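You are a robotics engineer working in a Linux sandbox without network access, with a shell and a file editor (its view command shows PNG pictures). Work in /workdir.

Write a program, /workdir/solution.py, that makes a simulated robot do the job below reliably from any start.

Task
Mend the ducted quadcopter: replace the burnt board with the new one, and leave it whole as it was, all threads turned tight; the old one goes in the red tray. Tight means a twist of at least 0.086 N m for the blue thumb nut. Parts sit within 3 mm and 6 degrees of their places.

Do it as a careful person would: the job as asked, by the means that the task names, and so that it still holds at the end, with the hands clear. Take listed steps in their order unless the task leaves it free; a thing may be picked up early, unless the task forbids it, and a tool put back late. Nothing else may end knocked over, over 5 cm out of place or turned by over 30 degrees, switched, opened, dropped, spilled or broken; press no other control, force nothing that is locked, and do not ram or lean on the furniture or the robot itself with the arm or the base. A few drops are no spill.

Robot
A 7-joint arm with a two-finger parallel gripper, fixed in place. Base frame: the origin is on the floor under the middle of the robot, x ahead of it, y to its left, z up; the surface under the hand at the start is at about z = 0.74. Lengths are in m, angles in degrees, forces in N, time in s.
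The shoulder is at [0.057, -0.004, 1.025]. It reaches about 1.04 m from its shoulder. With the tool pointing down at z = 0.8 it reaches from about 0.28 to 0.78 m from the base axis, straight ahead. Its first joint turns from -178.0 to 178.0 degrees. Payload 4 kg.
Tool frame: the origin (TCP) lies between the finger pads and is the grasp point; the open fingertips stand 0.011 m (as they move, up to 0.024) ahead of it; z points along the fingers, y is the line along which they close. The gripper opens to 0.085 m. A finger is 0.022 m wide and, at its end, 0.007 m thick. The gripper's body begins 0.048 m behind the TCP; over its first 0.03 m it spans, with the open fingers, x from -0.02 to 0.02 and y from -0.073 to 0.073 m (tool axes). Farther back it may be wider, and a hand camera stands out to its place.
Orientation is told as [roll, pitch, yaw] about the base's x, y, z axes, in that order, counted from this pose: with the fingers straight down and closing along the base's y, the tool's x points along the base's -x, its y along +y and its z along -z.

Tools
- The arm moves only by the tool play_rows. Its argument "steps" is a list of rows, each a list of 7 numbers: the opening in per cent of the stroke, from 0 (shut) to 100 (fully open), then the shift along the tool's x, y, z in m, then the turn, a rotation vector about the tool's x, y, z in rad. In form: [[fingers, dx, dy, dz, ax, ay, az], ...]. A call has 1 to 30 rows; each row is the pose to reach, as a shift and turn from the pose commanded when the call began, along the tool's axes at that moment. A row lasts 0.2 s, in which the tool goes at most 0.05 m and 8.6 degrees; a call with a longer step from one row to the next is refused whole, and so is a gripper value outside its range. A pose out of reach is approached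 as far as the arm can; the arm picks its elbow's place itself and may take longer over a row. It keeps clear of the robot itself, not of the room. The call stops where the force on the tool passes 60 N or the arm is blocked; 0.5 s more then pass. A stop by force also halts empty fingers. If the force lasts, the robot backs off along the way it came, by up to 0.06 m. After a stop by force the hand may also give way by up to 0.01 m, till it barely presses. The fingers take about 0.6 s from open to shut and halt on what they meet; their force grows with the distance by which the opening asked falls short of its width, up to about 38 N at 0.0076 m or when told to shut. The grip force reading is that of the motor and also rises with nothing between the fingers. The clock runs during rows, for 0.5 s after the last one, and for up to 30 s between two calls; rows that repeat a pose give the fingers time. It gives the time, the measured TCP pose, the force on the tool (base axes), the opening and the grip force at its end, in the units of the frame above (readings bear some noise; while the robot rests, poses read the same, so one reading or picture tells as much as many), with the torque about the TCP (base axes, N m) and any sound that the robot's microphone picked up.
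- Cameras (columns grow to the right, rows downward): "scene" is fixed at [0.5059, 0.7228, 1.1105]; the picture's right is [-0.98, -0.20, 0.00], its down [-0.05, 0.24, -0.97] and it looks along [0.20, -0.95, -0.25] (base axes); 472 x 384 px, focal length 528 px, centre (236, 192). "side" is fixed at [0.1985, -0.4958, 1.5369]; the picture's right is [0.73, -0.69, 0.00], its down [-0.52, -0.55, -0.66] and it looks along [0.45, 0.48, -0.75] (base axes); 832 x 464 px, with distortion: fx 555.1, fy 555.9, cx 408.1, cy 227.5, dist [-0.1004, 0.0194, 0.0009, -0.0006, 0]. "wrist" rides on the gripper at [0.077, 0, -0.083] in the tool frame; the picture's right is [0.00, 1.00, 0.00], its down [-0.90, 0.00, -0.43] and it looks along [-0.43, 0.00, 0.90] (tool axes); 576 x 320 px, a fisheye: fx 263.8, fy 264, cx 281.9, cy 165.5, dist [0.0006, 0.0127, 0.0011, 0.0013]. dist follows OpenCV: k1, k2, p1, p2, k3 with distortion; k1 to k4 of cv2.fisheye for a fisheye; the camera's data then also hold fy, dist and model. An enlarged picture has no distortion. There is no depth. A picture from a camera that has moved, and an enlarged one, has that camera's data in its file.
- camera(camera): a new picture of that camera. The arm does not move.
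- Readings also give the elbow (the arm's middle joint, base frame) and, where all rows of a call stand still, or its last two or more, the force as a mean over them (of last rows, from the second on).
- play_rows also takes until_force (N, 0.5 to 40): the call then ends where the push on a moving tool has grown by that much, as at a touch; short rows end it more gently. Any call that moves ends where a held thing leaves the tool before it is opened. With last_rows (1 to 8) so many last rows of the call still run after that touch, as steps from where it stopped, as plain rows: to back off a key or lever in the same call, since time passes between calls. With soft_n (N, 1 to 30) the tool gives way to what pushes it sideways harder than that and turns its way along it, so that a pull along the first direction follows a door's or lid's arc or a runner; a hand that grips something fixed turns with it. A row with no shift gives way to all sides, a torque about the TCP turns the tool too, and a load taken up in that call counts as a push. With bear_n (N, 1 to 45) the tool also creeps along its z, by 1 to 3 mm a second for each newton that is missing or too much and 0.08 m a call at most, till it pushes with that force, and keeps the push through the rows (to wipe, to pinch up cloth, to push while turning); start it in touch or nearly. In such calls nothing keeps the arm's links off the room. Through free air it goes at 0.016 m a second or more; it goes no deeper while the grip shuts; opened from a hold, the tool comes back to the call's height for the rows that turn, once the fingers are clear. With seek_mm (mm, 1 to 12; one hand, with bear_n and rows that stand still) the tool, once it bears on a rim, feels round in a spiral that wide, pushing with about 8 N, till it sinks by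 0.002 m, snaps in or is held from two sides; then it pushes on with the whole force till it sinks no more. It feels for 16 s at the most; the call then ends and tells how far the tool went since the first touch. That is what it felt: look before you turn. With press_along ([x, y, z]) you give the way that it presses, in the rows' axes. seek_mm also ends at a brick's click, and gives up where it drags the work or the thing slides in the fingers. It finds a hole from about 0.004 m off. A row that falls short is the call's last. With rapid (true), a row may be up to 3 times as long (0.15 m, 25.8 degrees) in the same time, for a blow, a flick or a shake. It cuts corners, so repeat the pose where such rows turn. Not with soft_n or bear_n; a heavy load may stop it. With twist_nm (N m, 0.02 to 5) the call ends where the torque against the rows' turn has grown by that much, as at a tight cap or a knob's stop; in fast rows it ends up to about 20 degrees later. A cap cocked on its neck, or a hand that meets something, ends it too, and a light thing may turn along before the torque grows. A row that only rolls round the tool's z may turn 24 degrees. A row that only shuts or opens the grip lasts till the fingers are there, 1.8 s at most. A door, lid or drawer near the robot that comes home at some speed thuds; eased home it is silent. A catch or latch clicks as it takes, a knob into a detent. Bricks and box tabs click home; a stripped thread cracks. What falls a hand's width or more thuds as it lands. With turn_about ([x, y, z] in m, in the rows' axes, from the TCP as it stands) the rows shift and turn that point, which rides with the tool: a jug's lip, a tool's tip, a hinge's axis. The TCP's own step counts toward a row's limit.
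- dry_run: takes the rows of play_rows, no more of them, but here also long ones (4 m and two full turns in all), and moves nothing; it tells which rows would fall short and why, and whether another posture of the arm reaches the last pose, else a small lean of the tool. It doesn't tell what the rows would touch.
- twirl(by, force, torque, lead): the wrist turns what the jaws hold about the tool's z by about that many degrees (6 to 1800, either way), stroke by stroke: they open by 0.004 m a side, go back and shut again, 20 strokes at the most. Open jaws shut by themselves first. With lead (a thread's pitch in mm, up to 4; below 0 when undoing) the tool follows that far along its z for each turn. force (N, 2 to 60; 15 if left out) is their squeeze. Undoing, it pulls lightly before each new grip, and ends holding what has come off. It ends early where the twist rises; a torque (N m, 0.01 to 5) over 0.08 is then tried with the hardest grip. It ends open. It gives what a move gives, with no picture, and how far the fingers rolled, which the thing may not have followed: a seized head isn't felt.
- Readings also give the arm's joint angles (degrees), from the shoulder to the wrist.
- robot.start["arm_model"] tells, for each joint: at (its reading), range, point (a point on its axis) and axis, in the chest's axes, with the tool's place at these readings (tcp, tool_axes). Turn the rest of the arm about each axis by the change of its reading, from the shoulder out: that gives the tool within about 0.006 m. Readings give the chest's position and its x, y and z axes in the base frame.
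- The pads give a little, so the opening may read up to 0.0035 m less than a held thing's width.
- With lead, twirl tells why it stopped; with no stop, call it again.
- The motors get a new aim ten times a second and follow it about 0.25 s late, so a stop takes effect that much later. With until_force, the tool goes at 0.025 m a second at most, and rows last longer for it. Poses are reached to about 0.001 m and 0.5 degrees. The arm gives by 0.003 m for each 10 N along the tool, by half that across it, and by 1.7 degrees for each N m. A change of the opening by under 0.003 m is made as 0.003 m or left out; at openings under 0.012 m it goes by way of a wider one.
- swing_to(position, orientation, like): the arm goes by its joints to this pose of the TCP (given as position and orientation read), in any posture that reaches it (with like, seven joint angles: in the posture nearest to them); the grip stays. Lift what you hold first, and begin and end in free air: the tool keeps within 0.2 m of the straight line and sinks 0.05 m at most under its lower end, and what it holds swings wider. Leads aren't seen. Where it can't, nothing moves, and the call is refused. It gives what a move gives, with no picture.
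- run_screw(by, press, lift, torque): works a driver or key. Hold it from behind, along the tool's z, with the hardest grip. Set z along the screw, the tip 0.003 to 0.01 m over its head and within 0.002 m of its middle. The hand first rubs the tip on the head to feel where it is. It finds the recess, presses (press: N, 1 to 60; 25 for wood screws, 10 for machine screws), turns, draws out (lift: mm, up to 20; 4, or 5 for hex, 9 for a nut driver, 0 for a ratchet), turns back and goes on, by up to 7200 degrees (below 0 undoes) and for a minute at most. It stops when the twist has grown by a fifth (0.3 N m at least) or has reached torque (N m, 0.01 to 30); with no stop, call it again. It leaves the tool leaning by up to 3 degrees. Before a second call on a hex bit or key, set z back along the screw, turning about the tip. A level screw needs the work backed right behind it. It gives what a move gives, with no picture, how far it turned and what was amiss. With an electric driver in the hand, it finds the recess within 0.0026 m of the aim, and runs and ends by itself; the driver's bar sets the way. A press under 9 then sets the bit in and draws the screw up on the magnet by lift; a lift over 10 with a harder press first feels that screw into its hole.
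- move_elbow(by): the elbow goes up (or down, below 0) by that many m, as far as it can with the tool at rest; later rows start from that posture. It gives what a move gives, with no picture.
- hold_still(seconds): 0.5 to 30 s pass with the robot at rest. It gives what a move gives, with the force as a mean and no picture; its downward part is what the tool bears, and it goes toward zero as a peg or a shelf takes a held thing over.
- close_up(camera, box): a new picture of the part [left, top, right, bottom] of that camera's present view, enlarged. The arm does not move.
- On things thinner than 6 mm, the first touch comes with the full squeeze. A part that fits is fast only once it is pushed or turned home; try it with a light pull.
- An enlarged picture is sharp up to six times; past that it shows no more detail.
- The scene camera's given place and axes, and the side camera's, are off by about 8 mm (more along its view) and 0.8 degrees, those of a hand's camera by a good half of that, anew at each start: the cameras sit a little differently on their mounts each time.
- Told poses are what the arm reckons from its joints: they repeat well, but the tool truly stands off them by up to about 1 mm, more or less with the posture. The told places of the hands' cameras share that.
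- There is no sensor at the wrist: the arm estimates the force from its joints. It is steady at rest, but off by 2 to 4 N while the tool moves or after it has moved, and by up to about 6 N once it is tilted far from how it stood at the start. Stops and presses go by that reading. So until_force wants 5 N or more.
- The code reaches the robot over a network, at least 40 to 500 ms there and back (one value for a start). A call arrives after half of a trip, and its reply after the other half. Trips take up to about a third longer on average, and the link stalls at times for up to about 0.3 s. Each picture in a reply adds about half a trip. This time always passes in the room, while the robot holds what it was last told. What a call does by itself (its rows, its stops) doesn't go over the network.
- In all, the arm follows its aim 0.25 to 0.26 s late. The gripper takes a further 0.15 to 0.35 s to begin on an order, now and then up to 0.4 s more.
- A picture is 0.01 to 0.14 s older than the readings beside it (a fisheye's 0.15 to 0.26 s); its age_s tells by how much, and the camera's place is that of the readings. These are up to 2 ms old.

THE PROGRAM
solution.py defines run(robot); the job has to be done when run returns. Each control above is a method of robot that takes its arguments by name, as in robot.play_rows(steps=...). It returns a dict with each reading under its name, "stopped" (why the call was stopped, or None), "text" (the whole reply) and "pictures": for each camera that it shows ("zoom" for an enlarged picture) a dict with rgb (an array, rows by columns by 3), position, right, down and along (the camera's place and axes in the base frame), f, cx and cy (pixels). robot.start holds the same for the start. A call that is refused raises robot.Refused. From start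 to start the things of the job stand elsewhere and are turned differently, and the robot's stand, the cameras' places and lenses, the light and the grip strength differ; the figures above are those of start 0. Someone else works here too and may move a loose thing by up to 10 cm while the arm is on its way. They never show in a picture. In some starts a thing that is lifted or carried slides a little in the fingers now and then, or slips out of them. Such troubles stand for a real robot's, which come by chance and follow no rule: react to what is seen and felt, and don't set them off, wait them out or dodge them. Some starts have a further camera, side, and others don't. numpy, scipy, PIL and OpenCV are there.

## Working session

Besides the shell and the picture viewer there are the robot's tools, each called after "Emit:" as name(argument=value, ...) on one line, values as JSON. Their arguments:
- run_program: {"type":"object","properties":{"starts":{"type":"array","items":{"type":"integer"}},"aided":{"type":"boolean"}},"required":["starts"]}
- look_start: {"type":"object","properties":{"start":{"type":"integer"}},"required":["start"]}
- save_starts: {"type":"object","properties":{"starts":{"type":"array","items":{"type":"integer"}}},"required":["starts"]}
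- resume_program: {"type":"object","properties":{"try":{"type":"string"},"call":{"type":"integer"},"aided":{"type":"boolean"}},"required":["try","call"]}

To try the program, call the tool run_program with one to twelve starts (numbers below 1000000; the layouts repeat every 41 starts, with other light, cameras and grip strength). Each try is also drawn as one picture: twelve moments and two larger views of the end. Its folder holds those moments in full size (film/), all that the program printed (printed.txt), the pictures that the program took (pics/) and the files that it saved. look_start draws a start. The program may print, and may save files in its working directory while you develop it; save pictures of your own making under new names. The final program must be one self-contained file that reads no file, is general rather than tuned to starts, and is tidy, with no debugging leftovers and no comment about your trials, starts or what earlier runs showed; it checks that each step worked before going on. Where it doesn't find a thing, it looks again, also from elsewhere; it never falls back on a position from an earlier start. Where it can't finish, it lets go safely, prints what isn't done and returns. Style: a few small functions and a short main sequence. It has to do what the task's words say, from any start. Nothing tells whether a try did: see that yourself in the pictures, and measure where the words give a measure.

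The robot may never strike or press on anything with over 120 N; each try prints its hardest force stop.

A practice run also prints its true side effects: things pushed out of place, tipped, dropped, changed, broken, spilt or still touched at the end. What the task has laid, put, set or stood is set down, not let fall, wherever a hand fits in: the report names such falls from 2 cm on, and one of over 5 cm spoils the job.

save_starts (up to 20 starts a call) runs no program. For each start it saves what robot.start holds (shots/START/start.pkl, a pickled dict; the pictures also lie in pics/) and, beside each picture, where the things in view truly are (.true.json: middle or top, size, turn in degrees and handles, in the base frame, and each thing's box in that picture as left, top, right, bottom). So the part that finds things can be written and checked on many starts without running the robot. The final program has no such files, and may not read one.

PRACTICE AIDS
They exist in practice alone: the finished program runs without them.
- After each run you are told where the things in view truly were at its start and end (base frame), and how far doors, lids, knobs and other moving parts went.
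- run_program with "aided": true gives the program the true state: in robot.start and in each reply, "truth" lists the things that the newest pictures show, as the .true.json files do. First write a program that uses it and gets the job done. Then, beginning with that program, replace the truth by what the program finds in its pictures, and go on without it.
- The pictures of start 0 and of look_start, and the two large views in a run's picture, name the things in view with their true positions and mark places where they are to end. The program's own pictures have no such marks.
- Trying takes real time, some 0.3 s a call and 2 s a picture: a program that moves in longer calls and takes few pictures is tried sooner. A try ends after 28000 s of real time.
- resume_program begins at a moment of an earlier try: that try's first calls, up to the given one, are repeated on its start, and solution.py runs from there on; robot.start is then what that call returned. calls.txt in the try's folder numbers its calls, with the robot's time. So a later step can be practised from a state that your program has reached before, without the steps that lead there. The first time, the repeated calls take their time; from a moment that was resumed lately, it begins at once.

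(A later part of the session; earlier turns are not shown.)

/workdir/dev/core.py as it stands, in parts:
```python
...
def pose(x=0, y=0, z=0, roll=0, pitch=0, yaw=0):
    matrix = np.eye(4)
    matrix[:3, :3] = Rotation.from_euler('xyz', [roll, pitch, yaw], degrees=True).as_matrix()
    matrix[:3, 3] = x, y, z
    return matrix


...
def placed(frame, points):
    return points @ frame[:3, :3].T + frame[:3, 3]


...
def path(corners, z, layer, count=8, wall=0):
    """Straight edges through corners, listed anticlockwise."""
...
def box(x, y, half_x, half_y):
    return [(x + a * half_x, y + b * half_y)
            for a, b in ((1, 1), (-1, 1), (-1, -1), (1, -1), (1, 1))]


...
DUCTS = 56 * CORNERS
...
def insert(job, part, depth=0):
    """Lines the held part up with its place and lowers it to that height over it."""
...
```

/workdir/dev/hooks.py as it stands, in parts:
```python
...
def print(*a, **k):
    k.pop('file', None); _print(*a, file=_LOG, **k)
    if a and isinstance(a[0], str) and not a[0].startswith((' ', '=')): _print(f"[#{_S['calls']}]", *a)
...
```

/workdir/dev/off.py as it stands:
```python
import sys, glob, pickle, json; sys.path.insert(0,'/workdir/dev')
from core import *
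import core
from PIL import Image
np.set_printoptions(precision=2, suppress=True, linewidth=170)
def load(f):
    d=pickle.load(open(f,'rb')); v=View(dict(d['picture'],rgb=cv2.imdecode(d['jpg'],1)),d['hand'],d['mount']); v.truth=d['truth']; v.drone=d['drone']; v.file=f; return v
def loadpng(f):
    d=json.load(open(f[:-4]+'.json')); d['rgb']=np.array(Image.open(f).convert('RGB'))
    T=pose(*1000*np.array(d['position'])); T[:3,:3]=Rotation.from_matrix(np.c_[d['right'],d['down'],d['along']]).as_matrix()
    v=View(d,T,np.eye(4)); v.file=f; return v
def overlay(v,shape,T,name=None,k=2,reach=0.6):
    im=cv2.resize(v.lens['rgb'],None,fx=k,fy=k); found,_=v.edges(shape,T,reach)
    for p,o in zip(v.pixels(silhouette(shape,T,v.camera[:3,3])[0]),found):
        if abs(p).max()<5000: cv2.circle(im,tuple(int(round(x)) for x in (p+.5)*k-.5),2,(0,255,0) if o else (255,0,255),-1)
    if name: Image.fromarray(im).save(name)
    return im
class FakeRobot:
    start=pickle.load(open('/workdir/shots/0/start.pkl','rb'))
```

View /workdir/start0/pics/000_side.png

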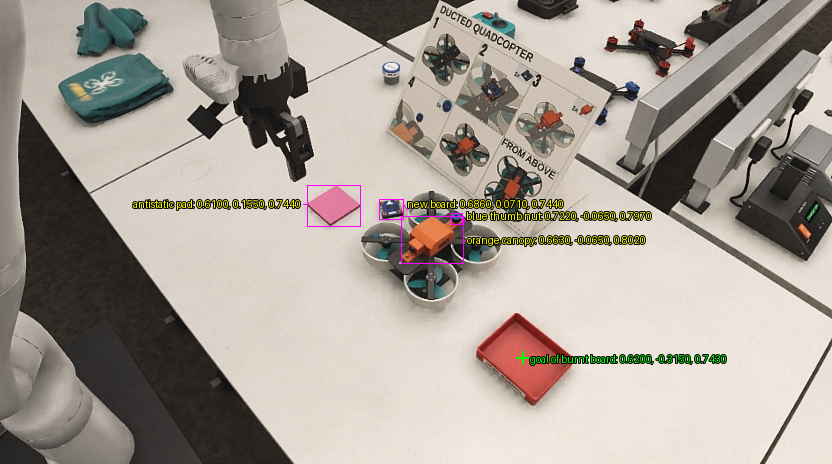

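```bash
cd /workdir; sed -n '/#170/,/#185/p' runs/014_start7/log.txt | cut -c1-190 | head -40; ls runs/014_start7/ | tail -30 | tr '\n' ' '; ls runs/014_start7/pics | tail -12; cat dev/mont.py
```

```text
  #170 t492 play_rows {'n': 8, 'g': 0} -> [-35.4    0.15  67.6    0.3    0.4    1.67] F[-1.7, 0.5, -0.5] w0.0 j7 -2
      > stopped in row 5: the held thing left the tool; the commanded pose is now the measured one
tighten_nut: the part slipped out of the fingers
  #171 t494 play_rows {'n': 4, 'g': 8} -> [-35.8    0.15  67.7    0.3    0.4    1.67] F[-0.1, 0.2, -1.2] w8.2 j7 -2
  #172 t494 play_rows {'n': 1, 'g': 8} -> [-35.8    0.15  67.6    0.3    0.4    1.67] F[-0.2, 0.4, -1.2] w8.2 j7 -2
   grasp nut [ 0.    0.   27.96  0.    0.    0.  ] clear -15.2 reach 197.9 twist -2
  #173 t496 play_rows {'n': 4, 'g': 26} -> [-35.8    0.15  67.6    0.3    0.4    1.67] F[-0.2, 0.4, -1.1] w26.1 j7 -2
    fit v174 n64 q0.00 [0.0, 0.0] res0.000 at [-34.89   0.21 -46.8    0.1    0.4    1.47] moved [ 0.  0. -0. -0.  0.  0.]
   nut NOT seen  {'centre': [0.472, 0.074, 0.748], 'yaw': 172.0, 'tilt': 90, 'foot_top_z': [0.737, 0.76]}
  #176 t499 play_rows {'n': 7, 'g': 26} -> [-10.6   -0.81 254.     0.1  -14.9    3.17] F[-1.1, 0.6, -1.7] w26.1 j7 -1
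    fit v178 n64 q0.28 [0.35, 0.29] res0.167 at [ -58.17 -236.2   -46.8     0.      0.    -21.03] moved [ 0.45 -1.19  0.    0.    0.    0.  ]
   nut NOT seen  {'centre': [0.472, 0.074, 0.748], 'yaw': 172.0, 'tilt': 90, 'foot_top_z': [0.737, 0.76]}
    fit v179 n64 q0.25 [0.28, 0.33] res0.142 at [208.73 180.53 -46.8    0.     0.    14.62] moved [ 0.27  0.71  0.    0.    0.   -0.  ]
   nut NOT seen  {'centre': [0.472, 0.074, 0.748], 'yaw': 172.0, 'tilt': 90, 'foot_top_z': [0.737, 0.76]}
  #180 t502 play_rows {'n': 5, 'g': 26} -> [-130.02   -6.83  253.6     0.1   -15.1     3.17] F[0.9, -0.2, -0.4] w26.1 j7 -1
    fit v182 n64 q0.23 [0.2, 0.54] res0.174 at [ -57.27 -235.36  -46.8     0.      0.    -21.03] moved [ 0.78 -0.82  0.    0.    0.   -0.  ]
   nut NOT seen  {'centre': [0.472, 0.074, 0.748], 'yaw': 172.0, 'tilt': 90, 'foot_top_z': [0.737, 0.76]}
    fit v183 n64 q0.40 [0.4, 0.62] res0.165 at [-135.99   38.7   -46.8     0.      0.      8.92] moved [-0.59 -0.85  0.    0.    0.   -0.  ]
   nut NOT seen  {'centre': [0.472, 0.074, 0.748], 'yaw': 172.0, 'tilt': 90, 'foot_top_z': [0.737, 0.76]}
  #184 t506 play_rows {'n': 8, 'g': 26} -> [-57.64 202.5  253.9   -0.3  -14.8   23.27] F[0.2, -0.1, -1.1] w26.1 j7 -7
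    fit v186 n64 q0.29 [0.42, 0.25] res0.142 at [-135.47   39.44  -46.8     0.      0.      9.26] moved [0.78 0.58 0.   0.   0.   0.  ]
   nut NOT seen  {'centre': [0.472, 0.074, 0.748], 'yaw': 172.0, 'tilt': 90, 'foot_top_z': [0.737, 0.76]}
    fit v187 n64 q0.33 [0.3, 0.71] res0.143 at [219.39 142.58 -46.8    0.     0.    12.12] moved [ 0.76 -0.44  0.    0.    0.   -0.  ]
   nut NOT seen  {'centre': [0.472, 0.074, 0.748], 'yaw': 172.0, 'tilt': 90, 'foot_top_z': [0.737, 0.76]}
    fit v188 n64 q0.46 [0.53, 0.46] res0.290 at [ -55.9  -234.99  -46.8     0.      0.    -20.92] moved [0.45 0.12 0.   0.   0.   0.  ]
   nut NOT seen  {'centre': [0.472, 0.074, 0.748], 'yaw': 172.0, 'tilt': 90, 'foot_top_z': [0.737, 0.76]}
  #189 t510 play_rows {'n': 5, 'g': 26} -> [-168.75  154.75  253.3     0.2   -15.3    23.07] F[0.5, 0.5, -0.3] w26.1 j7 -6
    fit v191 n64 q0.42 [0.42, 0.58] res0.203 at [ -56.24 -235.    -46.8     0.      0.    -20.83] moved [ 0.2  -0.74  0.    0.    0.    0.  ]
   nut NOT seen  {'centre': [0.472, 0.074, 0.748], 'yaw': 172.0, 'tilt': 90, 'foot_top_z': [0.737, 0.76]}
    fit v192 n64 q0.46 [0.47, 0.42] res0.147 at [-136.98   40.18  -46.8     0.      0.      9.11] moved [-0.11  1.03  0.    0.    0.   -0.  ]
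   nut NOT seen  {'centre': [0.472, 0.074, 0.748], 'yaw': 172.0, 'tilt': 90, 'foot_top_z': [0.737, 0.76]}
  #193 t515 play_rows {'n': 15, 'g': 26} -> [ -36.38 -207.35  254.6    -0.1   -14.8   -17.03] F[0.6, 0.3, -1.5] w26.1 j7 5
    fit v195 n64 q0.38 [0.4, 0.38] res0.157 at [-138.28   41.    -46.8     0.      0.      8.58] moved [-0.88 -1.9   0.    0.    0.   -0.  ]
   nut NOT seen  {'centre': [0.472, 0.074, 0.748], 'yaw': 172.0, 'tilt': 90, 'foot_top_z': [0.737, 0.76]}
    fit v196 n64 q0.12 [0.38, 0.08] res0.196 at [ -57.16 -236.78  -46.8     0.      0.    -21.24] moved [ 1.83 -1.74  0.    0.    0.   -0.  ]
   nut NOT seen  {'centre': [0.472, 0.074, 0.748], 'yaw': 172.0, 'tilt': 90, 'foot_top_z': [0.737, 0.76]}
  #197 t518 play_rows {'n': 4, 'g': 26} -> [-151.1  -172.59  254.3    -0.2   -15.3   -16.53] F[1.4, -0.6, -1.2] w26.1 j7 5
    fit v199 n64 q0.25 [0.33, 0.25] res0.245 at [ -57.19 -235.52  -46.8     0.      0.    -21.13] moved [ 1.23 -0.78  0.    0.    0.   -0.  ]
   nut NOT seen  {'centre': [0.472, 0.074, 0.748], 'yaw': 172.0, 'tilt': 90, 'foot_top_z': [0.737, 0.76]}
    fit v200 n64 q0.25 [0.33, 0.25] res0.188 at [-136.52   40.03  -46.8     0.      0.      8.69] moved [ 0.09 -2.79  0.    0.    0.    0.  ]
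v275.pkl v277.pkl v280.pkl v282.pkl v285.pkl v287.pkl v291.pkl v293.pkl v296.pkl v298.pkl v301.pkl v303.pkl v306.pkl v308.pkl v311.pkl v313.pkl v316.pkl v318.pkl v322.pkl v324.pkl v327.pkl v329.pkl v332.pkl v334.pkl v337.pkl v339.pkl v342.pkl v344.pkl v347.pkl v349.pkl 366_zoom.json
366_zoom.png
368_zoom.json
368_zoom.png
371_zoom.json
371_zoom.png
374_zoom.json
374_zoom.png
377_zoom.json
377_zoom.png
379_zoom.json
379_zoom.png
import sys, numpy as np
from PIL import Image, ImageDraw
def mont(files, out, cols=3, size=576):
    ims=[]
    for f in files:
        im=Image.open(f).convert('RGB'); s=size/max(im.size); im=im.resize((int(im.size[0]*s),int(im.size[1]*s)),Image.LANCZOS)
        ImageDraw.Draw(im).text((4,4),'/'.join(f.split('/')[-3:]).replace('/pics',''),fill=(0,255,0)); ims.append(im)
    h=max(i.size[1] for i in ims); rows=(len(ims)+cols-1)//cols
    g=Image.new('RGB',(cols*size,rows*h))
    for k,i in enumerate(ims): g.paste(i,((k%cols)*size,(k//cols)*h))
    g.save(out)
if __name__=='__main__':
    mont(sys.argv[4:], sys.argv[1], int(sys.argv[2]), int(sys.argv[3]))
```

```bash
cd /workdir; python3 - <<'E'
import sys; sys.path.insert(0,'dev')
from off import *
ims=[]
for n in (183,186,192,195,200):
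    v=load(f'runs/014_start7/v{n}.pkl'); im=v.lens['rgb']; h,w=im.shape[:2]; s=min(h,w)//4
    ims.append(cv2.resize(im[h//2-s:h//2+s,w//2-s:w//2+s],(300,300),interpolation=cv2.INTER_CUBIC))
Image.fromarray(np.hstack(ims)).save('pics/lying.png')
E
grep -h "n64" runs/014_*/log.txt | awk '{print $4}' | sort | uniq -c | tr '\n' ' '
```

```text
      6 q0.00       1 q0.12       3 q0.21       4 q0.23      11 q0.25       2 q0.28       4 q0.29       4 q0.33       1 q0.35       4 q0.38       6 q0.40       3 q0.42       7 q0.46       1 q0.47      26 q0.50       6 q0.53       2 q0.54       5 q0.55       4 q0.57       2 q0.62       4 q0.65       2 q0.70       6 q0.72       4 q0.75       6 q0.78      10 q0.80       3 q0.82       4 q0.85      11 q0.88       8 q0.90      10 q0.93       5 q0.95       5 q0.96      18 q0.97      31 q1.00 
```

View /workdir/pics/lying.png

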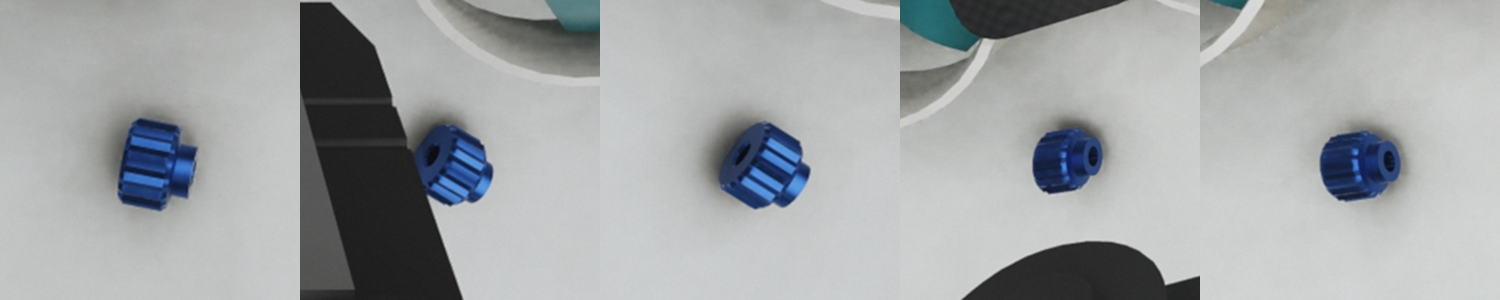

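```bash
cd /workdir; ls shots | sort -n | tr '\n' ' '; python3 - <<'E'
import sys; sys.path.insert(0,'dev')
from off import *
import os
for s in sorted(map(int,os.listdir('shots'))):
    T={}
    for f in glob.glob(f'shots/{s}/**/*.true.json',recursive=True):
        j=json.load(open(f)); j=j if isinstance(j,list) else j.get('things',j)
        for t in j: T[t['name']]=t
    if s==0: print({k:{a:b for a,b in v.items() if a!='box'} for k,v in T.items()})
    n=[v for k,v in T.items() if 'nut' in k]; b=T.get('new board'); c=[v for k,v in T.items() if 'canopy' in k]
    if not(n and b and c): print(s,'missing'); continue
    c=c[0]; yaw=c['yaw']+90; D=pose(*1000*np.array(n[0]['centre']),yaw=yaw)@pose(-62)
    B=inv(D)@pose(*1000*np.array(b['centre']),yaw=b['yaw'])
    pts=placed(B,np.array(path(box(0,0,20,20),0,0,40))[:,:3])
    print(s,np.round(B[:2,3]),'gap %.0f'%min(np.hypot(*(pts[:,:2]-d).T).min()-47 for d in DUCTS),'tilt',b.get('tilt'),end=' | ')
E
```

```text
0 1 2 3 4 5 6 7 8 9 10 11 12 13 14 15 16 17 18 19 20 21 22 23 24 25 26 27 28 29 {'new board': {'name': 'new board', 'centre': [0.686, 0.071, 0.744], 'size': [0.04, 0.04, 0.009], 'yaw': 150.0, 'tilt': 0, 'foot_top_z': [0.74, 0.749]}, 'orange canopy': {'name': 'orange canopy', 'centre': [0.663, -0.065, 0.802], 'size': [0.051, 0.136, 0.03], 'yaw': -90.0, 'tilt': 0, 'foot_top_z': [0.787, 0.817]}, 'blue thumb nut': {'name': 'blue thumb nut', 'centre': [0.722, -0.065, 0.797], 'size': [0.018, 0.018, 0.014], 'yaw': -90.0, 'tilt': 0, 'foot_top_z': [0.79, 0.804]}, 'red tray': {'name': 'red tray', 'top': [0.62, -0.315, 0.743], 'size': [0.108, 0.088], 'yaw': -90.0}, 'antistatic pad': {'name': 'antistatic pad', 'centre': [0.61, 0.155, 0.744], 'size': [0.075, 0.075, 0.008], 'yaw': -90.0, 'tilt': 0, 'foot_top_z': [0.74, 0.748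]}}
0 [ 26. 136.] gap 11 tilt 0 | 1 [  8. 138.] gap 25 tilt 0 | 2 [-56. 134.] gap 5 tilt 0 | 3 [ 39. 130.] gap 1 tilt 0 | 4 [-208.   87.] gap 81 tilt 0 | 5 [ 67. 207.] gap 79 tilt 0 | 6 [118. -85.] gap -3 tilt 0 | 7 [ -6. 121.] gap 7 tilt 0 | 8 [-35. 131.] gap 8 tilt 0 | 9 [-88. 132.] gap 15 tilt 11 | 10 [-134.  237.] gap 126 tilt 0 | 11 [111. 145.] gap 34 tilt 0 | 12 [-144.  -27.] gap 25 tilt 0 | 13 [-201.   94.] gap 81 tilt 0 | 14 [ 88. 158.] gap 32 tilt 0 | 15 [-96. 134.] gap 14 tilt 0 | 16 [ -25. -124.] gap 1 tilt 0 | 17 [ 18. 130.] gap 13 tilt 0 | 18 [ 57. 172.] gap 42 tilt 15 | 19 [-151.  118.] gap 46 tilt 14 | 20 [-37. 123.] gap -4 tilt 0 | 21 [ -3. 163.] gap 46 tilt 0 | 22 [ 86. 157.] gap 37 tilt 0 | 23 [  7. 130.] gap 14 tilt 0 | 24 [ 41. 139.] gap 10 tilt 0 | 25 [-51. 307.] gap 182 tilt 0 | 26 [ 48. 171.] gap 48 tilt 0 | 27 [136.  66.] gap 11 tilt 0 | 28 [-14. 109.] gap -1 tilt 0 | 29 [-160.   10.] gap 40 tilt 0 | 
```

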